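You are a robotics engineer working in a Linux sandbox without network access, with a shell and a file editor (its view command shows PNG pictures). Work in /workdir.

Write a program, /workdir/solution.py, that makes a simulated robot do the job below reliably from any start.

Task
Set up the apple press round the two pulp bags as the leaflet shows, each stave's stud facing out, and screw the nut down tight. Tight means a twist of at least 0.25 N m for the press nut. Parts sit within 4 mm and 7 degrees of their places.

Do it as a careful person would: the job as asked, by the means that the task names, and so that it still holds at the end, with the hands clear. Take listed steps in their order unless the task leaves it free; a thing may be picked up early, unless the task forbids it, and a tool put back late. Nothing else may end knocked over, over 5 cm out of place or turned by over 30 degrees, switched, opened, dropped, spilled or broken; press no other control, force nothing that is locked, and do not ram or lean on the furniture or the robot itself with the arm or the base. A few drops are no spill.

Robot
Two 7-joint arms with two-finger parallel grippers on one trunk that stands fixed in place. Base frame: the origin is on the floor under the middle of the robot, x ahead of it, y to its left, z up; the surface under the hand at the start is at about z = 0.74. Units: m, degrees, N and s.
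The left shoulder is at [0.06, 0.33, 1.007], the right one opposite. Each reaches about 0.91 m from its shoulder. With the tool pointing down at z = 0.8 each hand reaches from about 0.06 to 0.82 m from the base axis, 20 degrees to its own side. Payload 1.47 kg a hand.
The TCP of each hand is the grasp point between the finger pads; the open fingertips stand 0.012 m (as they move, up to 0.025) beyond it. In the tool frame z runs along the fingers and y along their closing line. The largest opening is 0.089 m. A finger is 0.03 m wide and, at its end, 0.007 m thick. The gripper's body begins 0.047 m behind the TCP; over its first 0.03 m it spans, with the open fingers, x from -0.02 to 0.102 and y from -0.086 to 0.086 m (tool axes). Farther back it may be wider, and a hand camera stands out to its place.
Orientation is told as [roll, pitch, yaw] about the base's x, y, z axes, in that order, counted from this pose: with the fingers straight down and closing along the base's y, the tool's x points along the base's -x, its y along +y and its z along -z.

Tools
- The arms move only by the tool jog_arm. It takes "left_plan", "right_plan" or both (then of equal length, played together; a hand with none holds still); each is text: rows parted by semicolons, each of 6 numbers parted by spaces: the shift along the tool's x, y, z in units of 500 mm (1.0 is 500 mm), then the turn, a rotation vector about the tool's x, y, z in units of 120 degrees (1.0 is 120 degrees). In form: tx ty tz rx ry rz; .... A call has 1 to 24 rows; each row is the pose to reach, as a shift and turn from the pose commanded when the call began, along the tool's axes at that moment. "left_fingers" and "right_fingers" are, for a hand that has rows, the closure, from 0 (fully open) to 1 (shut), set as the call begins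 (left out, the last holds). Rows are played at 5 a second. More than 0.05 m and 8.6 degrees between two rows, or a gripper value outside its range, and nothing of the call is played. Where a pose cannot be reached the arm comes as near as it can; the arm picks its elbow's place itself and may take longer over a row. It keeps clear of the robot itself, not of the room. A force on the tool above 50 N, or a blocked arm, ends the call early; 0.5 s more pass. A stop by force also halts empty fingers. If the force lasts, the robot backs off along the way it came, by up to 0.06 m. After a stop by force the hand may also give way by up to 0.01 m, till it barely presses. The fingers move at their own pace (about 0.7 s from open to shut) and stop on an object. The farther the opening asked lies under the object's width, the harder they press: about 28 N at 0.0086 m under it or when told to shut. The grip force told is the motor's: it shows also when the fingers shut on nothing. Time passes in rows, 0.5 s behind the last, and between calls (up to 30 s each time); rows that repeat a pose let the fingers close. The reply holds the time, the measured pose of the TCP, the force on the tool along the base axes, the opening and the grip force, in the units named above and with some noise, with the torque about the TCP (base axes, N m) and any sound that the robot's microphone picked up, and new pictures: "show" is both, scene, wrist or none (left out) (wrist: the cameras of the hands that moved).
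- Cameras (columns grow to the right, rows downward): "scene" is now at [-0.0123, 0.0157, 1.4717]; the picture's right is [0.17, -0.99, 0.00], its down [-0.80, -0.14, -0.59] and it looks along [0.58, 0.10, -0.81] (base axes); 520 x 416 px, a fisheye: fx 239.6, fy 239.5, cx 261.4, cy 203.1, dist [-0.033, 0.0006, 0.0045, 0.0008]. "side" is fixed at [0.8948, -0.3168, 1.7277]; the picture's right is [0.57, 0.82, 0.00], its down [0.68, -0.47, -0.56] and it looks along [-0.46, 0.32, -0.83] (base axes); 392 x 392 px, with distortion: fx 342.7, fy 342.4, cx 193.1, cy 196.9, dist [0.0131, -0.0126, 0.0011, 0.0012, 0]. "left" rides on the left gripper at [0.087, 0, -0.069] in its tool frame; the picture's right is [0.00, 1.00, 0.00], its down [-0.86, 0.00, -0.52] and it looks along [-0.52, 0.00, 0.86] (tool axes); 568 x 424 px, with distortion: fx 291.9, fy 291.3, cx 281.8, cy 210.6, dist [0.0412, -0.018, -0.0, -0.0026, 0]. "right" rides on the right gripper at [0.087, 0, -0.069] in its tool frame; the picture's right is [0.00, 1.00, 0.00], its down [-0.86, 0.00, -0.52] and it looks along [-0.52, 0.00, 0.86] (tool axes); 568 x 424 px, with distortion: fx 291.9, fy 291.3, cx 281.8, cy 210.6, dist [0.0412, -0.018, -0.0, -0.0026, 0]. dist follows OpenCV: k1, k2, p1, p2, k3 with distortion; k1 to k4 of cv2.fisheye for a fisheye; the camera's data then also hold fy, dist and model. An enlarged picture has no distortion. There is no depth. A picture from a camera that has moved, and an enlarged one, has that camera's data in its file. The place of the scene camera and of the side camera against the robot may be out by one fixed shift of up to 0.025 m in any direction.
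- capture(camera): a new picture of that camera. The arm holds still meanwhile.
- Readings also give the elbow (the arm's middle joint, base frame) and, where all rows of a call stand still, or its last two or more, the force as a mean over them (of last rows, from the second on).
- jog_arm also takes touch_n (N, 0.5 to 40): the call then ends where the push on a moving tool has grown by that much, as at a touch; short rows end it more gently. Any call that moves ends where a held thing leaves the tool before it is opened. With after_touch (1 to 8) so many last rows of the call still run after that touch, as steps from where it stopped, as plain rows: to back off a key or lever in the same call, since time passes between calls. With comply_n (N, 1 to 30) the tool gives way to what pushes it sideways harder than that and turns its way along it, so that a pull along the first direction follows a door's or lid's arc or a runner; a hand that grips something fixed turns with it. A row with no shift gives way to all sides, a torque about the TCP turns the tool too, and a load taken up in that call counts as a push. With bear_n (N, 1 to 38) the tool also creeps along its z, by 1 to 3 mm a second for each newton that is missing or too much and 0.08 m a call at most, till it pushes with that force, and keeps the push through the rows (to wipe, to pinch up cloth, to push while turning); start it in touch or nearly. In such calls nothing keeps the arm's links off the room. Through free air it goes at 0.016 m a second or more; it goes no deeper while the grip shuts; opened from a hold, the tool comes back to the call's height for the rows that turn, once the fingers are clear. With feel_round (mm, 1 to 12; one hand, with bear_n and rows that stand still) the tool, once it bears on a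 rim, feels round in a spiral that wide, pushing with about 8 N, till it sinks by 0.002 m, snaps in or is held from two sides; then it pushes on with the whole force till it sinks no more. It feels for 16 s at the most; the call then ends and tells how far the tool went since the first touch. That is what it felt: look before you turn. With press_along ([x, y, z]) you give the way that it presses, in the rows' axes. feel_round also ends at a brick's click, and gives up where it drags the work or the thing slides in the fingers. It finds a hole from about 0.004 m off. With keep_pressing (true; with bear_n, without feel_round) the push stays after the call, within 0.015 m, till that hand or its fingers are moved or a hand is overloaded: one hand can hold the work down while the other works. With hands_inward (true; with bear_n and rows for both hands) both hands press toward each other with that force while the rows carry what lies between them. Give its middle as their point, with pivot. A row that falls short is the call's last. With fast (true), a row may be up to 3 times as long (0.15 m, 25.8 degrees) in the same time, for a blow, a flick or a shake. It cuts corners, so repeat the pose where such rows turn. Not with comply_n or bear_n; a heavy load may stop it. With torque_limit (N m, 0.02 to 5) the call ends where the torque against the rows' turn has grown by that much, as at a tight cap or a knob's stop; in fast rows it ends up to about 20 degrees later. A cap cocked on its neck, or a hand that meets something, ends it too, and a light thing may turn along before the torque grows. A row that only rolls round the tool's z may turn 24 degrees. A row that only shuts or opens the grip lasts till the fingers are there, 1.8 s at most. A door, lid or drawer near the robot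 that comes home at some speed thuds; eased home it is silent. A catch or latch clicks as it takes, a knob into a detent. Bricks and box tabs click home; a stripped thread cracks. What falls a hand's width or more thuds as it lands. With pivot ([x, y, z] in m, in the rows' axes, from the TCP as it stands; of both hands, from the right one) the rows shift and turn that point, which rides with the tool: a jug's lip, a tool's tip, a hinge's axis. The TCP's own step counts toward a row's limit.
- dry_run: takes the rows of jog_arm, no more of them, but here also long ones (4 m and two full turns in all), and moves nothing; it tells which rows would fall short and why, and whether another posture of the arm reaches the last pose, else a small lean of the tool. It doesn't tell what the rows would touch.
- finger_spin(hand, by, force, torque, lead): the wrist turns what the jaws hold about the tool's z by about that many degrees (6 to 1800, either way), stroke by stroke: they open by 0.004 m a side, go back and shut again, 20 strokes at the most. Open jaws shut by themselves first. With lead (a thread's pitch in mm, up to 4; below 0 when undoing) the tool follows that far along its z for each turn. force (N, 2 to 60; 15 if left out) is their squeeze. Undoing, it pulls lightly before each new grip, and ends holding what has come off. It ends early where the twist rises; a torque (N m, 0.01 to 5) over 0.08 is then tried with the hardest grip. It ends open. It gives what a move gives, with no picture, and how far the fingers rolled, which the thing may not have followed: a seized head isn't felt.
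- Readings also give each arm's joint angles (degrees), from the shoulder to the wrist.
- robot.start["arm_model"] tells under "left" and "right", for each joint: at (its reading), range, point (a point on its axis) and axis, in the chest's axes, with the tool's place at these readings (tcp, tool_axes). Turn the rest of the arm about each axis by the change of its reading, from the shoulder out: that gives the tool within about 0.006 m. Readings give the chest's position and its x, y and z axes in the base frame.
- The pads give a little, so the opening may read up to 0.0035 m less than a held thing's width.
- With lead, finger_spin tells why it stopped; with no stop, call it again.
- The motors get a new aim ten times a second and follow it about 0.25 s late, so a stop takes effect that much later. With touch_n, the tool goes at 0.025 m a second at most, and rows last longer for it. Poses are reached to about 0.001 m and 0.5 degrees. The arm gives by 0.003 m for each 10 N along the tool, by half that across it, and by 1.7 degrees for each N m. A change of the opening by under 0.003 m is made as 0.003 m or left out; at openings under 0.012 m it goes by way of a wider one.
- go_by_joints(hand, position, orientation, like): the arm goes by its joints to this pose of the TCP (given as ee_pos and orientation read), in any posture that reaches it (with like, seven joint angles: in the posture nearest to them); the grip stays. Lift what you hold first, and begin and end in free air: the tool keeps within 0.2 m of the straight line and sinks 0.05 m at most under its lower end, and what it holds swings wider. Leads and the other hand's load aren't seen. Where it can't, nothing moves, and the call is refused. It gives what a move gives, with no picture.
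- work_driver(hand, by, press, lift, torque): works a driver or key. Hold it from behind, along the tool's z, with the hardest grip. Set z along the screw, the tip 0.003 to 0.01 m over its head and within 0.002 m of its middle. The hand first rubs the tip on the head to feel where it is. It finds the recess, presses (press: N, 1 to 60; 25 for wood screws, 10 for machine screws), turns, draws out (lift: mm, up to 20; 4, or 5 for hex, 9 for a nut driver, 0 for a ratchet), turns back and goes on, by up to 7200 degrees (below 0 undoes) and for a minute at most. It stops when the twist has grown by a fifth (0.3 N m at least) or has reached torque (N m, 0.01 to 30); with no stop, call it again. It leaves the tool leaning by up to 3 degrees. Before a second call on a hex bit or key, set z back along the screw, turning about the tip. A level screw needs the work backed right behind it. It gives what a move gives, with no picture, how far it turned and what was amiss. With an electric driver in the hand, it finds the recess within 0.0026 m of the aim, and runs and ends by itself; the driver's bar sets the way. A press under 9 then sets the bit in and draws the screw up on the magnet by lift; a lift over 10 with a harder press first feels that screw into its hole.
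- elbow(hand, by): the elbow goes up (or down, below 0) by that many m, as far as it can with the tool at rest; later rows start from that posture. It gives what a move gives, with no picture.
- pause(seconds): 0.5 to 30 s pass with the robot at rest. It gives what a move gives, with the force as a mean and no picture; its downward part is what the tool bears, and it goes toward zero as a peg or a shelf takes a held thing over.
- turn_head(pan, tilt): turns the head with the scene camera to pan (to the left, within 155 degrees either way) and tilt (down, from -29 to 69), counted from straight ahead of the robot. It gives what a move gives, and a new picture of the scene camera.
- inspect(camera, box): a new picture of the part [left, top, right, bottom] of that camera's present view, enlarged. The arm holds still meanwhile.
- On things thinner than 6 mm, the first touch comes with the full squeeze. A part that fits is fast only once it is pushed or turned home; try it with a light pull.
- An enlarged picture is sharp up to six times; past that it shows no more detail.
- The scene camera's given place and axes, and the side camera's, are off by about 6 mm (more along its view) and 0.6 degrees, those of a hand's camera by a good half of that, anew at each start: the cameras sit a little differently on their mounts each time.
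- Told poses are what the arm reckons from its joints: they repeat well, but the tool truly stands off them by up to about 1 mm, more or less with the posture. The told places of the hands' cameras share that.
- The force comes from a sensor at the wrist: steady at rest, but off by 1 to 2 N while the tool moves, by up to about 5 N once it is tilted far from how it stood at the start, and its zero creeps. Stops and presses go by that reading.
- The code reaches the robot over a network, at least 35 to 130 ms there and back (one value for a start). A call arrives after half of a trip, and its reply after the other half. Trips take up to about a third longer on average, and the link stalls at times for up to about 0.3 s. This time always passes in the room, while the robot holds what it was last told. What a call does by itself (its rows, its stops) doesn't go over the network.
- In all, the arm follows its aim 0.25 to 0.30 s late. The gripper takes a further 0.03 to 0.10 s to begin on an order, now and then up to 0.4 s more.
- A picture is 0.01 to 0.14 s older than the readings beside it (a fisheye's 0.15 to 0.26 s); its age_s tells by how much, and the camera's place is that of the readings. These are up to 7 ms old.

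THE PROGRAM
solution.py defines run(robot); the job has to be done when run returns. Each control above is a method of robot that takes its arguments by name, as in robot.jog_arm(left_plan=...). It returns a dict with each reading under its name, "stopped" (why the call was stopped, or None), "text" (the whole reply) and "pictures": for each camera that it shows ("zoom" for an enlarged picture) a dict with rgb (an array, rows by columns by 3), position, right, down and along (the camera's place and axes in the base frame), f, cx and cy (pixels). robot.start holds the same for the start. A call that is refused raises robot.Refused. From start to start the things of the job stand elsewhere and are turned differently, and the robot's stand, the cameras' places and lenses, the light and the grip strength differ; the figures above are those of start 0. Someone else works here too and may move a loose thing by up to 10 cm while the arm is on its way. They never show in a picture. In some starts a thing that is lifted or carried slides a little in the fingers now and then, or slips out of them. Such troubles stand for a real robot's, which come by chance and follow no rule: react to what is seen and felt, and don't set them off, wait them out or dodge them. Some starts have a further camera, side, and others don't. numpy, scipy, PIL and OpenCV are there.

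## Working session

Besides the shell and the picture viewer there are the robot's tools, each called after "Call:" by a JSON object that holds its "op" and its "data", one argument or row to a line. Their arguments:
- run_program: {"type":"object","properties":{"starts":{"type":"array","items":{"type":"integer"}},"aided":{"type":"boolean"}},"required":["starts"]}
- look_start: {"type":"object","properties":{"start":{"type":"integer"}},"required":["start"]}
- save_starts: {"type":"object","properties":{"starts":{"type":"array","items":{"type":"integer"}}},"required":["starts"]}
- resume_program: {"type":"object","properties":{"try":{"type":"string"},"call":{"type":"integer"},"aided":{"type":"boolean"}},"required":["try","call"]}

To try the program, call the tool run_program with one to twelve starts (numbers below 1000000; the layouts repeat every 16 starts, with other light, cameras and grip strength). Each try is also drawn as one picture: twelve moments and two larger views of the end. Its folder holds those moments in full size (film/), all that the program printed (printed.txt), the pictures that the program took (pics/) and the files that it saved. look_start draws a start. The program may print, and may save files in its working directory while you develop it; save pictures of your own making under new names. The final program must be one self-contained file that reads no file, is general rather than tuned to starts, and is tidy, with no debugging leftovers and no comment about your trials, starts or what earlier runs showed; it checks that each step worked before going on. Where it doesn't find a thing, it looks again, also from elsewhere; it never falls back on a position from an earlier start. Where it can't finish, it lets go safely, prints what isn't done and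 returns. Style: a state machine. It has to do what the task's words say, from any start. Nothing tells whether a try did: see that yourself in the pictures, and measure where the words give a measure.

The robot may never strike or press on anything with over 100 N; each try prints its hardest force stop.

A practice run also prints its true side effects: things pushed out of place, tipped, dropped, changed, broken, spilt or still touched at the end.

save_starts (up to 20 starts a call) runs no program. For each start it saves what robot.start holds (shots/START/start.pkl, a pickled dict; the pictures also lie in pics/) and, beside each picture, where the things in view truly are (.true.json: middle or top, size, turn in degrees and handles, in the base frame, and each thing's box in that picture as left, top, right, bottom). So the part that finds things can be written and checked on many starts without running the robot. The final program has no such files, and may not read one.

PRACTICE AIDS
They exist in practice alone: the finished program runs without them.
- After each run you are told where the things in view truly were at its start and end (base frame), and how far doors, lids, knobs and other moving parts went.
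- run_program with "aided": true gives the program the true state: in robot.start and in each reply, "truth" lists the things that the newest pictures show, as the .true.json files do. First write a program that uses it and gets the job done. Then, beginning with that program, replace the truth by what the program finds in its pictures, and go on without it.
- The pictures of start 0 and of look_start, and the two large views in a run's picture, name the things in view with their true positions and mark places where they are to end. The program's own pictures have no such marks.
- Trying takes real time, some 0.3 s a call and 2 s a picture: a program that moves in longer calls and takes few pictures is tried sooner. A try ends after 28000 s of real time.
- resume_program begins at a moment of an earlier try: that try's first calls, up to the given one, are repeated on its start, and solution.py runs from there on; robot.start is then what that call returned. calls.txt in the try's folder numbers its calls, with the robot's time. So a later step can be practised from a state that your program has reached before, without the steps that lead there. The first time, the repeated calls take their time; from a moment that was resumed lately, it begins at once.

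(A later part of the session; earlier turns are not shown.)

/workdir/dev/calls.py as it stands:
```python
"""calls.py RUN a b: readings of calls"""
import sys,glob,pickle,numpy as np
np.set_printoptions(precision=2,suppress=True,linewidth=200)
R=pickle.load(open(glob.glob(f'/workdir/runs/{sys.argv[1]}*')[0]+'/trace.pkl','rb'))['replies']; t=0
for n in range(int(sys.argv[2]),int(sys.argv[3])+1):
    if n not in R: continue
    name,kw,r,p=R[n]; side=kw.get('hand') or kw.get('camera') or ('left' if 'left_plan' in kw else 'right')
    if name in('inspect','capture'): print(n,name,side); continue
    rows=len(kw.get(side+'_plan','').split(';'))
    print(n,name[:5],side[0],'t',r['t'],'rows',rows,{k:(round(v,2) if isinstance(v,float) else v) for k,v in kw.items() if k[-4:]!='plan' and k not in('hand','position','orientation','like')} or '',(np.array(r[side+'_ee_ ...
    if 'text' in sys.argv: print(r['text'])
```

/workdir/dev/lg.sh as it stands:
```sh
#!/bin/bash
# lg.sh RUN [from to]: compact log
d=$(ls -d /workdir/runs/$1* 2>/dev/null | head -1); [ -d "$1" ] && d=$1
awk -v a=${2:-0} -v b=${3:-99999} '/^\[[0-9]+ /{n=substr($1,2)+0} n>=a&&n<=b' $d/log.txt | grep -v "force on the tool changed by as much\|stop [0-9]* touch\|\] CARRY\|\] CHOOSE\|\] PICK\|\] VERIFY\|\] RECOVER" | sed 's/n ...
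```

```bash
cd /workdir && cat src/f_bench.py src/b_models.py
```

```text
# ---------------------------------------------------------------- what is known of the bench

BRASS = 0.38
STUD_PROBES = STUD + MM * np.vstack([level(circle(radius, 6), x)[:, [2, 0, 1]]
                                     for x in (-1.5, 0, 1.5, 2.5) for radius in (1, 2.4)])


class Setback(Exception):
    """A step did not work out."""


class Part:
    """A thing on the bench, in a hand or in its seat."""

    def __init__(self, kind, T):
        self.kind, self.shape, self.pose = kind, kind.shape, T
        self.seat, self.stud_seen = None, False

    @property
    def middle(self):
        return place(self.pose, self.shape.middle)

    @property
    def body(self):
        return self.shape, self.pose


def overlaps(shape, T, others):
    """Whether a good bit of the shape would lie inside other things."""
    core = place(T, shape.core)
    return sum((other.distance(place(inverse(U), core)) < 0).sum() for other, U in others) > 0.1 * len(core)


def stud_mark(T, views, blockers):
    """How much like brass the spot for a stave's stud looks; not a number if it is out of sight."""
    marks = []
    for view in views:
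        points = place(T, STUD_PROBES)
        points = points[view.shows(points, 3, [*blockers, (BOARD, T)])]
        if len(points) >= 12:
            red, yellow, _ = (tones(sample(view.smooth, view.project(points)[0][None])[0]) - view.camera.table_tone).T
            marks.append(np.percentile(yellow - 1.2 * red, 60))
    return np.median(marks) if marks else np.nan


def find_stud(stave, views, blockers, resting=True):
    """Turns a stave's pose so that its stud is where the views show it, or else where it is likeliest.

    A stave that rests on its stud has that end a little higher.
    """
    twins = np.array([stave.pose @ twin for twin in STAVE_TWINS])
    marks = np.array([stud_mark(T, views, blockers) for T in twins])
    odds = 4 * twins[:, 2, 2] - twins[:, 2, 0] if resting and not stave.stud_seen else np.array([3, 0, 1, 2])
    best = np.argmax(odds + 20 * (marks > BRASS) - 20 * (marks < BRASS))
    stave.stud_seen = (marks > BRASS).sum() == 1 or (stave.stud_seen and best == 0)
    stave.pose = twins[best]


class Bench:
    """The parts found so far."""

    def __init__(self):
        self.parts, self.vacated = [], []

    @property
    def press(self):
        return next(iter(self.of(BASES)), None)

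    def of(self, kind):
        return [part for part in self.parts if part.kind is kind]

    def loose(self, kind):
        return [part for part in self.of(kind) if part.seat is None]

    def strays(self):
        """The parts that are on the press but not in a seat."""
        return [part for part in self.parts if part.seat is None and part.kind.grasps
                and np.linalg.norm((part.middle - self.press.pose[:3, 3])[:2]) < 0.09 and part.middle[2] > TABLE + 0.035]

    def missing(self, kind):
        return kind.count - len(self.of(kind))

    def bodies(self, *spare):
        return [part.body for part in self.parts if part not in spare]

    def neighbours(self, parts):
        """The loose parts of other kinds that lie near any of these."""
        return [other for other in self.parts if other.seat is None and other.kind.grasps and other not in parts
                and gap(*other.body, [part.body for part in parts], 0.04) < 0.04]

    def move_press(self, T):
        """Takes a new pose for the press, and for all that sits on it."""
        change, self.press.pose = T @ inverse(self.press.pose), T
        for part in self.parts:
            if part.seat is not None:
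                part.pose = change @ part.pose

    def fit(self, kind, guesses, views, spare=(), blockers=()):
        """The best fit of a resting part from any of the guesses, tried against its lookalikes."""
        views = best_views(views, place(guesses[0], kind.shape.middle), 6) or views
        allowed = spread(8, 6, 6, 6, 10, 12) if kind is STAVES else spread(6, 6, 1, 0.3, 0.3, 8)
        blockers = self.bodies(*spare) + list(blockers)

        def best(poses):
            fits = [Fit(kind.shape, T, views, allowed, (6, 4, 2.5, 1.5), blockers) for T in poses]
            for fit in fits:
                fit.cover = coverage(kind.shape, fit.pose, kind.colour, views, blockers)
            return max(fits, key=lambda fit: fit.merit)
        fit = best(guesses)
        if fit.quality > 0.6 * kind.sure and kind.lookalikes:
            fit = best([fit.pose] + [fit.pose @ change for change in kind.lookalikes])
        return fit

    def search(self, kind, views, low, high, effort):
        """Adds what the views show of the missing parts of a kind. More effort tries more, and asks less."""
        guesses = Space(views, low, high, kind.colour, self.parts).guesses(kind.rests)
        fits = []
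        for poses in itertools.islice(guesses, 2 * self.missing(kind) + 1 + 6 * effort):
            taken = [(kind.shape, fit.pose) for fit in fits if fit.quality > kind.sure + 0.1]
            if not overlaps(kind.shape, poses[0], taken):
                fits.append(self.fit(kind, poses[:3 + 4 * effort], views))
        for fit in sorted(fits, key=lambda fit: -fit.merit):
            good = fit.convinces(kind.sure - 0.04 * effort)
            if good and self.missing(kind) and not overlaps(kind.shape, fit.pose, self.bodies()):
                self.parts.append(Part(kind, fit.pose))
                if kind is STAVES:
                    find_stud(self.parts[-1], views, self.bodies(self.parts[-1]))

    def find_press(self, views):
        """Looks for the press base anew; its sockets leave ten turns open, and its spout tells which."""
        space = Space(views, (0.25, -0.45), (0.85, 0.45), RED, ())
        bowl, round_it = np.vstack([circle(radius, 48) for radius in (50, 80, 95)]), circle(110, 64)
        likeness = space.likeness(level(bowl, 50) * MM, level(round_it, 50) * MM)
        spot = space.low[:2] + CELL * np.array(np.unravel_index(likeness.argmax(), likeness.shape))
        guesses = [on_table(*spot + by * MM, yaw) for by in (0, *circle(8, 6)) for yaw in (-12, 0, 12)]
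        fit = self.fit(BASES, guesses, views, self.parts)
        if fit.convinces(0.45):
            return max((fit.pose @ T for T in turns(36)), key=lambda T: coverage(SPOUT, T, RED, views, ()))
        return None

    def refind_press(self, views):
        fit = self.fit(BASES, [self.press.pose], views, [self.press])
        found = fit.pose if fit.convinces(BASES.sure) else self.find_press(views)
        if found is None:
            raise Setback('the press base is not in sight')
        self.move_press(found)

    def press_as_shown(self, view, hands=()):
        """The press's pose as a near view shows it."""
        for out, reaches in ((1.5, (2.5, 1.5, 1, 1)), (6, (8, 5, 3, 1.5, 1))):
            fit = Fit(PRESS, self.press.pose, [view], spread(out, out, 0.5, 0.01, 0.01, out / 2), reaches,
                      self.bodies(self.press) + list(hands))
            if fit.quality > BASES.sure:
                return fit.pose
        if fit.count > 60 and fit.quality < 0.4:
            raise Setback('the press base is not where it was')
        return self.press.pose

    def is_seated(self, part, seat, views):
        """Whether the views show a part near enough to its seat."""
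        fit = Fit(part.shape, seat, views, spread(3, 3, 3, 3, 3, 5), (4, 2.5, 1.5, 1), self.bodies(part))
        return (fit.quality > part.kind.sure - 0.1 and apart(fit.pose, seat)[1] < 5.5
                and np.linalg.norm(place(fit.pose, part.shape.middle) - place(seat, part.shape.middle)) < 3.5 * MM)

    def refit(self, part, views):
        """Measures a resting part again; tells whether it is still about where it was."""
        fit = self.fit(part.kind, [part.pose], views, [part])
        if not fit.convinces(part.kind.sure - 0.08) and not fit.convinces(part.kind.sure, 0.25):
            return False
        part.pose = fit.pose
        if part.kind is STAVES:
            find_stud(part, views, self.bodies(part))
        return True

    def survey(self, views, low, high):
        """Measures the loose things that the views show again, and searches an area for those that are missing."""
        for part in [part for part in self.parts if part.seat is None and part.kind is not BASES]:
            outline = place(part.pose, part.shape.points[::5])
            shown = sum(view.shows(outline, 20, self.bodies(part)).mean() > 0.5 for view in views)
            if shown >= 2 and not self.refit(part, views):
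                self.parts.remove(part)
        for effort in range(3):
            for kind in KINDS:
                if self.missing(kind):
                    self.search(kind, views, low, high, effort)

    def spans(self, spots):
        """Which spots lie among the things that stand on the bench, and so on its top."""
        hull = ConvexHull([part.middle[:2] for part in self.parts] + self.vacated).equations
        return (spots @ hull[:, :2].T + hull[:, 2]).max(-1) < 0


def turned(points, degrees):
    """Points turned about the z axis."""
    n = points.shape[1]
    return points @ turn(Z, degrees)[:n, :n].T


def segment(flat, depth, half_chord, corners=11):
    """Outline of the piece of a disc that lies beyond x = flat."""
    radius = (half_chord ** 2 + depth ** 2) / (2 * depth)
    a = np.linspace(-1, 1, corners) * np.arcsin(half_chord / radius)
    return radius * np.column_stack([np.cos(a), np.sin(a)]) + [flat + depth - radius, 0]


def rounded(x, y, radius):
    """Outline of a rectangle with round corners."""
    quarter = circle(radius, 12)[:4] + [x - radius, y - radius]
    return np.vstack([quarter, quarter[::-1] * [-1, 1], -quarter, quarter[::-1] * [1, -1]])


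def joined(*lists):
    return [item for items in lists for item in items]


def plain(*pieces, also=(), step=4.0):
    """A shape that shows all the edges of its pieces."""
    return Shape(pieces, joined(*map(hull_edges, pieces), also), step)


# The press stands on the table with its spout towards -x. The other parts have z up as they are
# to sit on it, and the spindle as their z axis; a stave has its stud towards x and z.
SOCKET_ANGLES = 18 + 36 * np.arange(10)
SOCKET_RADIUS, SOCKET_MOUTH, PRESS_FLOOR, SPINDLE_TOP = 62 * MM, 52 * MM, 36 * MM, 208 * MM
STAVE_HALF, STUD = 56 * MM, np.array([8, 0, 26]) * MM


def press_shape():
    corner = 1 / np.cos(np.radians(18))
    edges = joined(
        *[rim_edges(turned(rectangle(56.7, 67.4, -15.3, 15.3), a), 52, hole=True) for a in SOCKET_ANGLES],
        rim_edges(circle(71.2 * corner, 10), 52), rim_edges(circle(53.3 * corner, 10), 52, hole=True),
        rim_edges(circle(102.3, 48), 54), rim_edges(circle(98.1, 48), 54, hole=True),
        list(rim_edges(rectangle(-48, 48, -6, 6), 44))[::2], rim_edges(circle(4.1, 12), 208))
    spindle = np.vstack([prism(circle(7, 12), 30, 203), level(circle(4.1, 12), 208)])
    feet = [prism(circle(12, 6) + spot, 0, 30) for spot in rectangle(-57, 57, -57, 57)]
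    return Shape([spindle, prism(circle(102, 24), 29, 36), box(-127, -100, -15, 15, 30, 47), *feet,
                  *ring(99, 102.3, 36, 54, 24), *ring(53.3 * corner, 71.2 * corner, 36, 52, 10)], edges)


def stave_shape():
    board = np.vstack([box(-5, 5, -15, 15, -53, 53), box(-3.5, 3.5, -13.5, 13.5, -56, 56)])
    stud = prism(circle(3.5, 8), 5, 11)[:, [2, 0, 1]] + [0, 0, 26]
    return Shape([board, stud], hull_edges(board), 3), Solids([board])


def hoop_shape():
    ears = [box(-9, 9, 73, 100.5, 2, 13), box(-9, 9, -100.5, -73, 2, 13)]
    edges = joined(rim_edges(circle(73.6, 96), 15.1), rim_edges(circle(70, 96), 15.1, hole=True),
                   [(a, b, -n, -m) for a, b, n, m in rim_edges(circle(73.6, 96), 0, hole=True)],
                   [(a, b, -n, -m) for a, b, n, m in rim_edges(circle(70.6, 96), 0)], *map(hull_edges, ears))
    return Shape(ring(70.6, 73.6, 0, 15.1, 24) + ears, edges)


def tray_shape():
    outer, inner = rounded(83, 70, 16), rounded(79, 66, 12)
    wall = [prism(np.array([inner[k - 1], outer[k - 1], outer[k], inner[k]]), 0, 13.5) for k in range(16)]
    return Shape([prism(outer, 0, 4), *wall], rim_edges(rounded(81, 68, 16), 13.5))


def leaflet_shape():
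    """A sheet that leans back on its stand."""
    sheet = np.array([(0, -211, 4), (0, 211, 4), (152, 211, 275), (152, -211, 275)])
    edges = [(a, b, unit([-271, 0, 152]), unit((a + b) / 2 - sheet.mean(0)))
             for a, b in zip(sheet, np.roll(sheet, -1, 0))]
    return Shape([np.vstack([sheet, level(rectangle(0, 190, -211, 211), 0)])], edges, 8)


PRESS, (STAVE, BOARD), HOOP, TRAY = press_shape(), stave_shape(), hoop_shape(), tray_shape()
SPOUT = plain(box(-126, -112, -12, 12, 32, 44))
BAG = plain(np.vstack([prism(segment(11, 37, 46.5), 0, 80), level(segment(11, 39, 49.5), 40)]))
PLATE = plain(prism(segment(9, 45, 53.2), 0, 12), box(19, 41, -34, 34, 12, 42), step=3)
BRIDGE = plain(box(-20, 20, -50, 50, 0, 24), also=rim_edges(circle(8, 16), 24, hole=True), step=3)
WASHER = plain(prism(circle(18, 32), 0, 10), also=rim_edges(circle(7.6, 16), 10, hole=True))
NUT = plain(prism(circle(15, 24), 0, 20.5), box(-5, 5, 13, 29, 5, 25), box(-5, 5, -29, -13, 5, 25),
            also=rim_edges(circle(7.4, 16), 20.5, hole=True), step=3)
RACK = plain(box(-14, 14, -125, 125, 8, 28), box(-24, 24, -125, 125, 0, 8), also=joined(
    *[rim_edges(rectangle(-5.5, 5.5, y - 19, y + 19), 28, hole=True) for y in range(-96, 97, 48)]))
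LEAFLET = leaflet_shape()


# ---------------------------------------------------------------- the gripper, in the tool frame

FULL_OPENING = 88.9 * MM


def fingertip(opening):
    """How far the fingertips stand beyond the TCP; the fingers swing on links."""
    return np.sqrt((55 * MM) ** 2 - (opening / 2 - 9 * MM) ** 2) - 30 * MM


def finger_pieces(millimetres):
    y, tip = millimetres / 2, fingertip(millimetres * MM) / MM
    bend = [np.interp(millimetres, (0, 17, 41, 89), at) for at in ((54, 62, 71, 87), (-39, -41, -46, -66))]
    links = np.array([(y + 14, tip - 40), bend, (50, bend[1] - 20), (12, -50), (y + 2, tip - 39)])
    one = [box(-15, 15, y, y + 6.7, tip - 39, tip), box(-9, 9, y + 6, y + 14, tip - 45, tip - 9),
           prism(links, -9, 9)[:, [2, 0, 1]]]
    return one + [piece * [1, -1, 1] for piece in one]


@functools.cache
def fingers(millimetres):
    return Solids(finger_pieces(millimetres))


@functools.cache
def gripper(millimetres):
    body = np.vstack([box(-20, 24, -52, 52, -60, -47), box(-37, 37, -45, 45, -150, -140)])
    camera = np.vstack([box(75, 110, -13, 13, -100, -65), box(30, 40, -6, 6, -128, -115)])
    return Solids(finger_pieces(millimetres) + [body, camera, box(-55, -25, -17, 17, -120, -80),
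                                                prism(circle(52, 8), -290, -150)])


def whole_mm(length):
    return int(round(length / MM))


def fingertip_shape():
    """The open fingertips' outline as the hand's own camera sees it."""
    ends = [((-15.1, 44.9, -22), (-15.1, 44.9, 7)), ((-11, 44.9, 11), (11, 44.9, 11)),
            ((15.3, 47.4, 10.2), (15.3, 51.1, 10.2)), ((15.3, 52.15, -2), (15.3, 52.15, 7.2))]
    edges = [(*np.multiply(pair, [1, side, 1]), X, Z) for pair in ends for side in (1, -1)]
    return Shape(finger_pieces(89), edges, 2.5)


FINGERTIPS = fingertip_shape()
```

```bash
cd /workdir && W=200 dev/lg.sh 029_start1 | awk '/SEAT: the right arm has no clear/{f=1} {a[NR]=$0} f&&!s{s=NR} END{for(i=s-25;i<s+75;i++)print a[i]}'
```

```text
[0 t=0,1] FIND_PRESS 
[7 t=11,2] CALIBRATE 
 calibrate 0.802 [534.31 -100.43 739.36] -0.029 [2.1 0.2 -6. 0.2 -0. -0. ] [0.1 -2.6 4.9 -0.3 -0.1 0.1]
 found press:1 leafl:0 rack:2 bag:2 tray:1 bridg:1 hoop:1 washe:1 nut:1 half :2 stave:10 MISSING leaflet
[45 t=62,26] LOOK Pick l bag at [411 180 783] tip [30 -33 78] z [-0.37 -0.01 -0.93] o0.05 way 2
 refit bag True q 0.633 c 0.91 n 76 [-0.1 0.1 -0. 0.1 0.1 -0.5]
 ease [-0.1 -0.2 -0.3 0.1 0. 0. ] [-0.3 0.9 1. ]
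 grip 37.2 [0.1 1. 1.1] [-0.5 -0.2 0.3]
[52 t=98,27] SEAT Placing l bag at [411 179 903] tip [502 -130 854] z [0.37 -0.01 -0.93] o0.048 seat 1
 load bag q 0.615 n 61 [0.6 -2.7 -1.4 -4.2 1. 1.2]
 press press base q 0.837 n 511 [0.6 -0.1 0.6 0. -0. -0.1]
 feel True [-1.6 -0.7 -4.1 -0.1 -0.6 0.1] [-0.2 -1. -1.4] [0.12 -0.12 0.06]
 seated bag True q 0.631 n 79 [0.4 -1.6 -0.6 -0.2 0.2 2. ]
[61 t=114,28] LOOK Pick l bag at [413 96 783] tip [30 33 78] z [-0.38 -0.01 -0.93] o0.05 way 2
 refit bag True q 0.621 c 0.911 n 83 [0.1 1.2 0.4 -0.1 0.1 0.4]
 ease [-0.3 0.1 -0. -0.3 -0.1 0. ] [-0.2 0.8 1. ]
 grip 37.2 [-0.1 0.6 1. ] [-0.3 0.1 0. ]
[68 t=127,28] SEAT Placing l bag at [415 96 903] tip [503 -70 855] z [0.37 -0.01 -0.93] o0.048 seat 0
 load bag q 0.718 n 63 [0.3 0.1 1.3 0.4 0.7 -0.3]
 press press base q 0.845 n 392 [0.1 -0.2 0.2 0. -0. -0. ]
 feel True [-2.2 -0.3 -5.4 0. -0.1 -0.2] [-0.7 0. -1.4] [0.04 -0.1 0.04]
 seated bag True q 0.696 n 64 [-1.1 -0.2 -0.8 1.2 0.7 -0.3]
[76 t=142,31] LOOK Pick r stave at [456 -482 747] tip [-18 0 -4] z [0.08 0.01 -1. ] o0.039 way 2
 stud False flip 0 [nan nan 0.11 0.14]
 refit stave True q 0.876 c 0.993 n 101 [-1.1 -0.4 1.5 -0.1 -0.8 1.2]
 ease [-0. -0.3 0.2 -0.3 -0. -0.2] [-0.2 0. 0.1]
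 grip 30.0 [-0.3 0.2 0.1] [-0.7 -0.8 -1.3]
[84 t=156,35] HAND_OVER HandOver r stave at [457 -482 868] tip [444 -299 964] z [-0.5 0.22 -0.84]
 load stave q 0.854 n 88 [0.9 -0. 0.1 -0.1 0.6 0.8]
 stud True flip 0 [0.85 0.1 nan -0.02]
 ease [-0. 0.6 0. 0.2 -0.1 0.1] [-2.7 -1.8 0.2]
 grip 10.0 [-2.3 -1.7 0.3] [0.4 -0.4 0. ]
[93 t=174,35] SEAT Placing l stave at [433 -290 947] tip [594 -76 893] z [0.1 -0.35 -0.93] o0.02 seat 0
 load stave q 0.857 n 77 [0.4 0.8 0. 0.5 -0.1 -0.3]
 press press base q 0.941 n 271 [-0.2 -0.1 0.2 -0. -0. 0. ]
 feel True [-2.2 -0.1 -5.3 0. -0.1 0.2] [-0.8 -0.5 0.3] [0.19 -0.06 0.07]
 seated stave True q 0.857 n 108 [0.3 0.5 0.6 0.8 -0.4 -0. ]
[103 t=192,39] LOOK Pick l stave at [670 148 746] tip [-20 0 -4] z [-0.07 -0.04 -1. ] o0.039 way 2
 stud False flip 0 [nan nan 0.06 0.04]
 refit stave True q 0.871 c 0.814 n 101 [-2.3 0.7 -0.7 0.1 0.7 0.2]
 ease [0.3 -0. -0.2 0.2 0. 0.4] [0.1 0. 0.4]
 grip 30.0 [0.1 -0.1 0.6] [-0.4 -0.1 0. ]
[109 t=206,45] HAND_OVER HandOver l stave at [671 148 867] tip [450 96 960] z [-0.71 -0.23 -0.66]
 load stave q 0.816 n 89 [1. -0.1 0.4 0.1 -0.6 -0.7]
 stud True flip 0 [0.8 0.14 nan 0.12]
 ease [-0.3 0.5 -0.2 -0.2 -0.2 -0.1] [-0.5 0. 0.1]
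 grip 10.0 [-0.4 -0.3 -0.2] [-1.2 1.1 2. ]
[117 t=224,45] SEAT Placing r stave at [432 88 948] tip [576 -53 893] z [-0.3 0.21 -0.93] o0.02 seat 1
 REFUSED go_by_joints it found no way there; nothing moved
 SETBACK the right arm has no clear way
[119 t=229,45] SEAT Placing r stave at [432 87 948] tip [540 -38 893] z [-0.37 -0. -0.93] o0.02 seat 2
 load stave q 0.86 n 80 [-0.1 0.1 1.1 -2.4 0.2 -0.1]
 press press base q 0.896 n 251 [-0. -0.3 0. 0. -0. 0.1]
 feel True [-12. 2. -26.4 0.1 -0.2 0.2] [0. -0.1 0.6] [0.05 0.04 -0.01]
 SETBACK the stave stopped 24 mm over its seat
[127 t=242,46] INSPECT 
 load stave q 0.918 n 118 [0.4 3.1 -8.9 4.7 -0.3 0.2]
 stud True flip 0 [0.9 0.09 nan nan]
[133 t=255,48] SEAT Placing r stave at [434 -292 940] tip [503 -48 902] z [-0.27 -0.2 -0.94] o0.02 seat 3
 load stave q 0.898 n 116 [-0.5 -0.9 -0.3 -0.9 0.4 -0.2]
 press press base q 0.872 n 265 [0.2 -0. -0. 0. -0. 0. ]
 feel True [-1.6 0.3 -4.8 -0.1 0.3 0.2] [0.7 0. 0.3] [0.01 -0.09 0.03]
 seated stave True q 0.904 n 108 [0.5 -0.3 0.5 -0.6 0. 0. ]
[145 t=277,52] LOOK Pick r stave at [657 -463 746] tip [-20 0 -4] z [-0. 0.08 -1. ] o0.039 way 2
 stud False flip 0 [nan nan 0.17 0.2 ]
 refit stave True q 0.8 c 0.974 n 101 [-0.3 0.4 2.4 0.1 3.7 2. ]
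 ease [-0.5 -0.6 0.4 -0.1 0.3 0.1] [-0.2 0.3 0.2]
 grip 30.0 [-0.3 0.1 0.2] [-0.4 -0.9 -1.3]
[152 t=292,56] HAND_OVER HandOver r stave at [655 -462 867] tip [444 -304 959] z [-0.5 0.55 -0.66]
 load stave q 0.846 n 79 [-0.2 0.1 -1.8 0.2 -2.3 -0.8]
 stud True flip 0 [0.76 -0.05 nan -0.05]
 ease [-0.3 -0. 0.5 0.1 0.1 -0.2] [-1.2 -1.5 0. ]
 grip 10.0 [-1.5 -1.2 0. ] [0.5 -0.9 -0.1]
[161 t=310,56] SEAT Placing l stave at [433 -291 947] tip [531 -38 893] z [0.35 -0.01 -0.94] o0.02 seat 2
```

```bash
cd /workdir && cat dev/snap.py dev/pics.py dev/ed.py; cat dev/dev_run.py | head -150
```

```text
"""helpers to look into a snapshot: job=snap('tmp/mock/16',66,'seat')"""
import sys,os; sys.path.insert(0,'/workdir/dev')
exec(compile(open('/workdir/dev/lib.py').read(),'/workdir/dev/lib.py','exec'))
exec(compile(open('/workdir/dev/dev_run.py').read(),'/workdir/dev/dev_run.py','exec'))
def note(*a): print(*[round(float(x),3) if isinstance(x,(float,np.floating)) else x for x in a])
def folder(d): return d if os.path.isdir(d) else glob.glob(f'/workdir/runs/{d}*')[0]
def trace(d): return pickle.load(open(folder(d)+'/trace.pkl','rb'))
def snap(d,n,name=None):
    sn=[x for x in trace(d)['snaps'] if x[0]==n and name in (None,x[1])][0]
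    return thaw(sn[2],None)
from tools import pic_files
@functools.cache
def _tr(d): return trace(d)
def readings(d,n):
    R=_tr(d)['replies']
    while 'left_opening' not in R[n][2]: n-=1
    return R[n][2]
def view(d,n,job):
    kw=_tr(d)['replies'][n][1]; r=readings(d,n); arm=job.arms[kw['camera']=='right']
    return View(load(pic_files(folder(d))[n]),arm.camera,tool_of(r,arm.side),r[arm.side+'_opening'])
def over(v,items,k=2,r=1.,blockers=()):
    im=cv2.resize(v.rgb,None,fx=k,fy=k,interpolation=cv2.INTER_CUBIC)
    for i,(sh,T) in enumerate(items): draw(im,v,sh,T,[(0,255,255),(0,255,0),(255,0,255)][i%3],k,blockers,r)
    return im
"""pics.py RUN n n-n... [cols=3] [k=scale]: montage of a run's pictures (by call number) into tmp/a.png"""
import sys,glob; sys.path.insert(0,'/workdir/dev')
from tools import *
d=glob.glob(f'/workdir/runs/{sys.argv[1]}*')[0]; cols=3; ims=[]; k=1; fs=pic_files(d)
for a in sys.argv[2:]:
    if a.startswith('cols='): cols=int(a[5:]); continue
    if a.startswith('k='): k=float(a[2:]); continue
    lo,hi=(list(map(int,a.split('-')))*2)[:2]
    for n,f in fs.items():
        if lo<=n<=hi:
            im=load(f)['rgb']; im=cv2.resize(im,None,fx=k,fy=k,interpolation=cv2.INTER_AREA) if k!=1 else im
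            cv2.putText(im,str(n),(5,20),0,.6,(0,255,255),2); ims.append(im)
save('a',grid(ims,min(cols,len(ims))))
def sub(f,a,b,n=1):
    s=open(f).read(); assert s.count(a)==n,(f,a,s.count(a)); open(f,'w').write(s.replace(a,b))
def between(f,a,b,new):
    s=open(f).read(); i=s.index(a); j=s.index(b,i); open(f,'w').write(s[:i]+new+s[j:])
GEO,MOD,VIEW,SEARCH,K,B,A,P,J=['/workdir/src/'+n+'.py' for n in 'a_geometry b_models c_views d_search e_kinds f_bench g_arms h_plans i_job'.split()]
D,M='/workdir/dev/dev_run.py','/workdir/dev/mock.py'


# ---- development harness (not part of the final program)
import base64, io, pickle, time, traceback, zlib
np.set_printoptions(precision=2, suppress=True, linewidth=220)
RESUME = None
STOP_AFTER = None
LOG = []


class Tap:
    def __init__(self, robot, n=0):
        self.robot, self.n, self.t, self.replies = robot, n, robot.start['t'], {}
        self.start, self.Refused = robot.start, robot.Refused

    def __getattr__(self, name):
        def call(**kw):
            try:
                r = getattr(self.robot, name)(**kw)
            except self.Refused as e:
                note('   REFUSED', name, e); self.replies.setdefault(('refused', self.n), []).append((name, str(e))); raise
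            self.n += 1; self.t = r.get('t', self.t)
            self.replies[self.n] = (name, kw, {k: v for k, v in r.items() if k != 'pictures'}, list(r.get('pictures') or {}))
            if r.get('stopped'): note('   stop', self.n, r['stopped'][:150])
            if 'sound' in r.get('text', '') or 'heard' in r.get('text', ''): note('   SOUND', self.n, [l for l in r['text'].splitlines() if 'sound' in l or 'heard' in l])
            return r
        return call


def note(*a):
    line = ' '.join(str(round(float(x), 3)) if isinstance(x, (float, np.floating)) else str(x) for x in a)
    LOG.append(line)
    with open('log.txt', 'a') as f: f.write(line + '\n')


def mm(T):
    x = untwist(T); return np.r_[x[:3] * 1000, np.degrees(x[3:])].round(1)


def _truth(arm):
    t = arm.robot.replies[arm.robot.n][2].get('truth') or []
    h = [x for x in t if 'hoop' in x['name']]; s = [x for x in t if x['name'] == 'stave']
    if not h or len(s) < 10: return ''
    c = np.array([x['centre'] for x in s])[:, :2] * 1000; m = c.mean(0)
    o = np.argsort(np.degrees(np.arctan2(*(c - m).T[::-1])) % 360)
    return f"{(np.array(h[0]['centre']) * 1000).round()} {h[0]['tilt']} {''.join(str(s[i]['tilt']) for i in o)} r {np.linalg.norm(c - m, axis=1).mean():.2f}"


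def _statics():
    out = {}
    for k in KINDS:
        out[id(k)] = ('kind', k.name); out[id(k.shape)] = ('shape', k.name)
        for i, g in enumerate(k.grasps): out[id(g)] = ('grasp', k.name, i)
    return out


def freeze(job):
    st = _statics()
    class P(pickle.Pickler):
        def persistent_id(self, o):
            if o is job.arms[0].robot: return ('robot',)
            if isinstance(o, type) and globals().get(o.__name__) is o: return ('class', o.__name__)
            return st.get(id(o))
    f = io.BytesIO(); P(f).dump(job); return zlib.compress(f.getvalue())


def thaw(data, robot):
    kinds = {k.name: k for k in KINDS}
    class U(pickle.Unpickler):
        def persistent_load(self, p):
            if p[0] == 'robot': return robot
            if p[0] == 'class': return globals()[p[1]]
            k = kinds[p[1]]
            return k if p[0] == 'kind' else k.shape if p[0] == 'shape' else k.grasps[min(p[2], len(k.grasps) - 1)]
    return U(io.BytesIO(zlib.decompress(data))).load()


def tell_plan(p):
    if p is None: return ''
    s = f'{type(p).__name__} {p.arm.side[0]} {p.part.kind.name} at {(p.part.middle*1000).round().astype(int)} tip {(place(inverse(p.part.pose), p.tool[:3,3])*1000).round().astype(int) if type(p).__name__ in ("Pick","Drag") else (p.tool[:3,3]*1000).round().astype(int)} z {p.tool[:3,2]}'
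    for k in ('opening', 'seat', 'by'):
        if hasattr(p, k): s += f' {k} {np.round(getattr(p, k), 3) if getattr(p, k) is not None else None}'
    if hasattr(p, 'way'): s += f' way {len(p.way)}'
    return s


SNAPS, FITS = [], []


def _wrap_state(name):
    inner = getattr(Job, name)
    def state(self):
        tap = self.arms[0].robot
        SNAPS.append((tap.n, name, freeze(self)))
        note(f'[{tap.n} t={tap.t:.0f} cpu={time.process_time():.0f}]', name.upper(), tell_plan(self.plan) if name in ('look', 'hand_over', 'seat') else '')
        if STOP_AFTER and STOP_AFTER(self, name): return State.DONE
        try:
            return inner(self)
        except Setback as e:
            note('   SETBACK', e); raise
    setattr(Job, name, state)


for _s in State:
    if _s is not State.DONE: _wrap_state(_s.name.lower())


def _wrap(owner, name, tell):
    inner = owner[name] if isinstance(owner, dict) else getattr(owner, name)
    def f(*a, **k):
        first = len(FITS); before = tell(*a) if tell else None
        try:
            r = inner(*a, **k)
        except Setback:
            r = 'setback'; raise
        finally:
            best = max(FITS[first:], key=lambda f: f.merit, default=None)
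            if before: before(locals().get('r'), best)
            del FITS[first:]
        return r
    owner.__setitem__(name, f) if isinstance(owner, dict) else setattr(owner, name, f)


_fit_init = Fit.__init__
def _fit(self, *a, **k):
    _fit_init(self, *a, **k); FITS.append(self)
Fit.__init__ = _fit


def _moved(label, part):
    T = part.pose
    return lambda r, f: note('  ', label, part.kind.name, r if isinstance(r, (bool, np.bool_, str)) else '', *(('q', f.quality, 'c', f.cover, 'n', f.count, mm(inverse(T) @ f.pose)) if f else ()))


def _parts(b):
    def tell(r, f):
        note('   found', ' '.join(f'{k.name[:5]}:{len(b.of(k))}' for k in KINDS), 'MISSING ' + ','.join(k.name for k in KINDS if b.missing(k)) if any(map(b.missing, KINDS)) else '')
    return tell


_wrap(Bench, 'refit', lambda b, p, v: _moved('refit', p) if len(v) == 1 else (lambda r, f, m=_moved('refit', p): r or m(r, f)))
_wrap(Bench, 'press_as_shown', lambda b, *a: _moved('press', b.press))
_wrap(Bench, 'is_seated', lambda b, p, *a: _moved('seated', p))
_wrap(Bench, 'survey', lambda b, *a: _parts(b))
_wrap(Arm, 'measure_load', lambda a, *v: _moved('load', a.held))
_wrap(Arm, 'grip', lambda a, p, w: lambda r, f: note('   grip', a.opening * 1000, a.force, a.other.force))
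_wrap(Arm, 'feel', lambda a, g, *k: lambda r, f: note('   feel', r, mm(inverse(g) @ a.tool), a.force, a.moment))
_wrap(Arm, 'ease_in', lambda a, w, o: lambda r, f: note('   ease', mm(inverse(w[-1]) @ a.tool), a.force))
_wrap(globals(), 'calibrate', lambda p, v: lambda r, f: note('   calibrate', r[1], r[0][:3, 3] * 1000, heading(r[0]), *[mm(inverse(c.told) @ c.mount) for c in dict.fromkeys(w.camera for w in v)]))
_wrap(globals(), 'find_stud', lambda s, v, b: (lambda r, f, T=s.pose: note('   stud', s.stud_seen, 'flip', round(apart(T, s.pose)[1]), np.array([stud_mark(s.pose @ t, v, b) for t in STAVE_TWINS]))) if len(v) == 1 else None)
```

```bash
cd /workdir && W=170 dev/lg.sh 029_start1 161 330 | grep -v "stud \|grip\|ease\|refit\|LOOK\|HAND_OVER" | head -100
```

```text
[161 t=310,56] SEAT Placing l stave at [433 -291 947] tip [531 -38 893] z [0.35 -0.01 -0.94] o0.02 seat 2
 load stave q 0.869 n 79 [-0.1 -0.5 -1.1 -1.5 -0.1 0.1]
 press press base q 0.851 n 230 [0.4 0.5 0.1 0. -0. -0.2]
 feel True [-2.1 -0.3 -6.4 0.6 -0.1 0.1] [-0.7 -1.2 -0.2] [0.04 0.02 0.03]
 seated stave True q 0.885 n 80 [0. 0.4 -0.1 0.2 -0.2 -0.4]
[179 t=344,60] SEAT Placing r stave at [673 -382 915] tip [479 -73 896] z [-0.09 -0.26 -0.96] o0.02 seat 4
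 load stave q 0.872 n 116 [0.1 -1.1 0.8 -1. 0.2 0.3]
 press press base q 0.793 n 224 [-0.4 -0.4 -0.1 0. -0. 0. ]
 feel True [-0.3 0.5 -4.7 -0. -0.1 0.2] [1.1 0.4 0.1] [-0.03 -0.11 0.04]
 seated stave True q 0.656 n 71 [-1.3 0.4 -0.3 -0.7 2.3 0.3]
 load stave q 0.756 n 49 [0.3 -0.1 0. 0.2 0.2 -0.8]
[204 t=389,65] SEAT Placing l stave at [434 -290 949] tip [568 -47 892] z [0.29 -0.21 -0.93] o0.02 seat 1
 load stave q 0.756 n 51 [-0. 0.1 -1.4 -0.6 0. 0.2]
 press press base q 0.908 n 324 [0. 0.7 -0. 0. 0. 0.2]
 feel True [5.6 2.7 -16.1 0.3 0.3 -0.2] [-0.9 -0.3 -0.4] [0.07 0.02 0.01]
 SETBACK the stave stopped 12 mm over its seat
[214 t=408,65] INSPECT 
 load stave q 0.827 n 78 [0.3 -1.5 0.1 0.3 -0.4 -0.1]
[218 t=416,66] SEAT Placing l stave at [434 86 950] tip [568 -46 893] z [0.28 -0.21 -0.94] o0.02 seat 1
 load stave q 0.717 n 51 [-0. 1.9 -0.4 -0.3 0. 0.2]
 press press base q 0.904 n 334 [-0.3 0.3 -0. 0. 0. 0.1]
 feel True [0.5 0.5 -4.2 -0.3 0.3 -0.1] [-0.6 -1.5 -0.1] [0.04 -0.04 0.04]
 seated stave True q 0.706 n 46 [-0.2 0.5 0.5 -0.5 -0.4 -0.5]
 load stave q 0.862 n 89 [0.6 0. 0.8 -0.2 -0.3 0.2]
 load stave q 0.787 n 104 [1. -0. 1.2 0.3 0. -0. ]
[248 t=479,75] SEAT Placing r stave at [437 -292 948] tip [478 -122 894] z [-0.12 0.34 -0.93] o0.02 seat 5
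 load stave q 0.842 n 83 [-0.1 0.8 -0. 1.2 -0.2 0. ]
 press press base q 0.837 n 239 [0.1 -0.6 -0. 0. -0. 0.1]
 feel True [-6.6 -2.5 -17.9 0.1 0.3 -0.2] [-0.6 -1.2 0.2] [-0.08 0.05 -0.01]
 SETBACK the stave stopped 14 mm over its seat
[258 t=497,75] INSPECT 
 load stave q 0.88 n 76 [0.1 -2.1 -3.2 -0.9 -0.4 0. ]
[262 t=503,76] SEAT Placing r stave at [436 -287 947] tip [504 -154 897] z [-0.29 0.22 -0.93] o0.02 seat 6
 load stave q 0.837 n 90 [-0.1 1.6 -0. 0.8 0.4 -0. ]
 press press base q 0.467 n 292 [-2.3 -4.3 -0.1 0. -0. 1.3]
 feel True [-7.9 -1.9 -19.4 -0. 0.1 -0.3] [0. 0. 0.] [0. 0.01 0.01]
 SETBACK the stave stopped 16 mm over its seat
[272 t=522,77] INSPECT 
 load stave q 0.856 n 77 [-0. -1.9 -0.1 -0.7 -0.1 0.1]
[276 t=529,77] SEAT Placing r stave at [433 -288 950] tip [542 -162 897] z [-0.37 0. -0.93] o0.02 seat 7
 load stave q 0.867 n 92 [0.1 1.9 -0. 0.7 -0.1 -0.2]
 press press base q 0.422 n 289 [-3. -3.8 0. 0. -0. 2. ]
 feel True [-7.6 -1.5 -19.4 -0.2 0.1 -0.2] [-0.1 0.1 -0.3] [0.01 0. 0.01]
 SETBACK the stave stopped 16 mm over its seat
[286 t=546,78] INSPECT 
 load stave q 0.905 n 112 [-0.1 -0.5 0.2 -0.6 0.2 0.5]
[290 t=553,78] SEAT Placing r stave at [434 -288 950] tip [576 -147 897] z [-0.31 -0.22 -0.93] o0.02 seat 8
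 load stave q 0.859 n 87 [0. 0.9 -0. 0.2 -0.1 -0.1]
 press press base q 0.476 n 259 [-1.7 -3.1 0.1 -0. 0. 2.8]
 feel True [-8.3 -1.8 -19.9 -0.1 0.1 -0.2] [0.1 -0.1 -0.1] [0. 0.03 0.01]
 SETBACK the stave stopped 17 mm over its seat
[301 t=575,79] INSPECT 
 load stave q 0.897 n 117 [0.3 -0.5 0.3 -0.1 -0. -0.2]
[305 t=584,81] SEAT Placing r stave at [436 93 951] tip [596 -115 896] z [-0.12 -0.35 -0.93] o0.02 seat 9
 load stave q 0.821 n 88 [-0.3 1.1 -0.5 1.1 0.2 0.2]
 press press base q 0.432 n 182 [-0.1 -2.7 0. -0. 0. 1. ]
 feel True [-8.2 -1.8 -20.3 0.2 -0.2 0.2] [0.2 -0.1 -0.4] [-0.01 0. 0. ]
 SETBACK the stave stopped 17 mm over its seat
[314 t=601,81] SET_DOWN 
 feel True [-8. -0.1 -19.1 -0.1 -0. 0. ] [-0.2 0.4 -0.2] [-0.1 -0.04 0.04]
[319 t=620,91] SURVEY 
 found press:1 leafl:0 rack:2 bag:2 tray:1 bridg:1 hoop:1 washe:1 nut:1 half :2 stave:10 MISSING leaflet
```

```bash
cd /workdir && python3 dev/calls.py 029_start1 119 128 | cut -c1-220; python3 dev/calls.py 029_start1 204 214 | cut -c1-220;  python3 dev/calls.py 029_start1 248 258 | cut -c1-220; python3 dev/pics.py 029_start1 119-127 204-213 248-257 262-271 cols=2
```

```text
119 pause r t 228.8 rows 1 {'seconds': 0.5} [408.2  50.8 991.6] [ 41.3   7.4 -65.8] F [-0.5 -0.3 -0.2] M [ 0.01 -0.06 -0.01] w 0.01 
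120 go_by r t 232.2 rows 1  [540.2 -15.9 981. ] [  0.6 -21.6 179.4] F [ 0.  -0.4 -0.3] M [ 0.07  0.   -0.01] w 0.01 
121 jog_a r t 234.4 rows 8  [541.3 -15.6 921.4] [   0.1  -21.3 -179.8] F [-0.1  0.  -0.3] M [ 0.02 -0.02  0.01] w 0.01 
122 inspect right
123 jog_a r t 236.2 rows 6  [542.7 -38.5 920.1] [  0.1 -24.  179.8] F [ 0.1 -0.5  0. ] M [ 0.09 -0.01 -0.02] w 0.01 
124 jog_a r t 237.5 rows 10 {'touch_n': 5} [542.5 -38.7 915.9] [  0.1 -24.  179.8] F [ 0.  -0.1  0.6] M [ 0.05  0.04 -0.01] w 0.01 stopped in row 3 (right hand): the force on the tool changed
125 jog_a r t 238.8 rows 4  [542.8 -38.8 920.3] [  0.2 -24.  179.7] F [ 0.4 -0.3 -0.1] M [ 0.07  0.03 -0.01] w 0.01 
126 pause r t 239.9 rows 1 {'seconds': 0.5} [542.7 -38.8 920.1] [  0.2 -24.  179.7] F [ 0.2 -0.4 -0.2] M [ 0.07  0.01 -0.01] w 0.01 
127 jog_a r t 242.3 rows 9  [ 542.3  -38.6 1009.3] [  0.2 -24.  179.7] F [-0.1 -0.1 -0.3] M [ 0.04 -0.02 -0.01] w 0.01 
128 go_by r t 244.4 rows 1  [ 430.9  -91.9 1020.6] [  6.2 -20.  176.3] F [ 0.1 -0.2 -0.2] M [0.05 0.01 0.  ] w 0.01 
204 jog_a r t 388.8 rows 6  [ 475.3 -338.   999.2] [ 30.  -39.8  90.3] F [ 0.3 -0.5  0.2] M [ 0.04  0.   -0.02] w 0.044 
205 go_by r t 391.8 rows 1  [ 319.5 -510.3 1067.5] [ -5.9  30.6 177.5] F [-0.4  0.   0. ] M [-0.01 -0.04  0.  ] w 0.044 
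206 go_by l t 394.7 rows 1  [ 681.8  -28.9 1024.6] [ -0.2  20.9 143.7] F [-0.2 -1.1 -0.9] M [ 0.15 -0.04  0.04] w 0.01 
207 go_by l t 396.0 rows 1  [ 581.7  -29.3 1024.4] [ -0.2  20.9 143.8] F [-0.2 -0.8 -0.9] M [ 0.1  -0.02  0.04] w 0.01 
208 jog_a l t 398.4 rows 9  [581.3 -29.8 919.7] [  0.3  20.9 143.5] F [-0.3 -1.  -0.7] M [ 0.13 -0.04  0.03] w 0.01 
209 inspect left
210 jog_a l t 400.3 rows 6  [569.5 -46.8 921.1] [ -0.1  20.3 143.3] F [-0.3 -0.6 -0.9] M [ 0.07 -0.05  0.02] w 0.01 
211 jog_a l t 402.2 rows 10 {'touch_n': 5} [568.1 -47.4 905.2] [ -0.2  20.7 143.8] F [-0.9 -0.3 -0.4] M [0.07 0.02 0.01] w 0.01 stopped in row 7 (left hand): the force on the tool changed 
212 jog_a l t 404.0 rows 6  [567.6 -48.  920.8] [ -0.2  20.7 143.8] F [-0.3 -0.7 -1. ] M [ 0.07 -0.05  0.02] w 0.01 
213 pause r t 405.0 rows 1 {'seconds': 0.5} [ 319.8 -510.2 1067.7] [ -5.9  30.6 177.4] F [-0.6  0.1 -0.2] M [-0.03 -0.08  0.  ] w 0.044 
214 jog_a l t 407.7 rows 10  [ 569.2  -48.  1040.5] [ -0.1  20.4 143.9] F [-0.2 -0.7 -1. ] M [ 0.09 -0.03  0.02] w 0.01 
248 jog_a l t 478.6 rows 6  [ 410.8 -249.4 1013.4] [ -0.7  40.  119.7] F [-0.9 -1.6 -0.2] M [ 0.16 -0.09  0.15] w 0.044 
249 go_by l t 480.5 rows 1  [ 556.1  266.1 1080.3] [ -5.5  30.2 152.6] F [-0.6 -0.8 -1.5] M [ 0.11 -0.16  0.08] w 0.044 
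250 go_by l t 482.1 rows 1  [ 319.2  511.5 1065.7] [   6.2   30.7 -177. ] F [-0.2 -1.3 -1.5] M [ 0.13 -0.11  0.09] w 0.044 
251 go_by r t 485.5 rows 1  [ 457.4 -128.9 1027.5] [  0.4 -20.8 107.7] F [ 0.4 -0.2 -0.1] M [0.02 0.06 0.02] w 0.01 
252 jog_a r t 487.9 rows 9  [ 457.  -128.1  922.1] [  0.4 -20.8 107.8] F [-0.1  0.1 -0.4] M [-0.01 -0.01  0.  ] w 0.01 
253 inspect right
254 jog_a r t 489.7 rows 6  [ 478.5 -123.2  922.2] [  0.  -22.  108.3] F [-0.1 -0.2 -0.3] M [ 0.03 -0.01 -0.01] w 0.01 
255 jog_a r t 491.5 rows 10 {'touch_n': 5} [ 479.  -123.5  908. ] [  0.  -21.7 108.2] F [-0.6 -1.2  0.2] M [-0.08  0.05 -0.01] w 0.01 stopped in row 6 (right hand): the force on the tool changed
256 jog_a r t 493.1 rows 5  [ 480.  -122.8  921.4] [  0.1 -22.3 108.1] F [-0.2 -0.1 -0.4] M [ 0.02 -0.02 -0.01] w 0.01 
257 pause r t 494.1 rows 1 {'seconds': 0.5} [ 479.9 -122.9  921.2] [  0.2 -22.3 108.1] F [-0.1 -0.1 -0.4] M [ 0.03 -0.01 -0.01] w 0.01 
258 jog_a r t 496.7 rows 10  [ 480.  -123.  1041.1] [  0.1 -22.3 108.1] F [ 0.1 -0.1 -0.5] M [0.03 0.03 0.  ] w 0.01 
```

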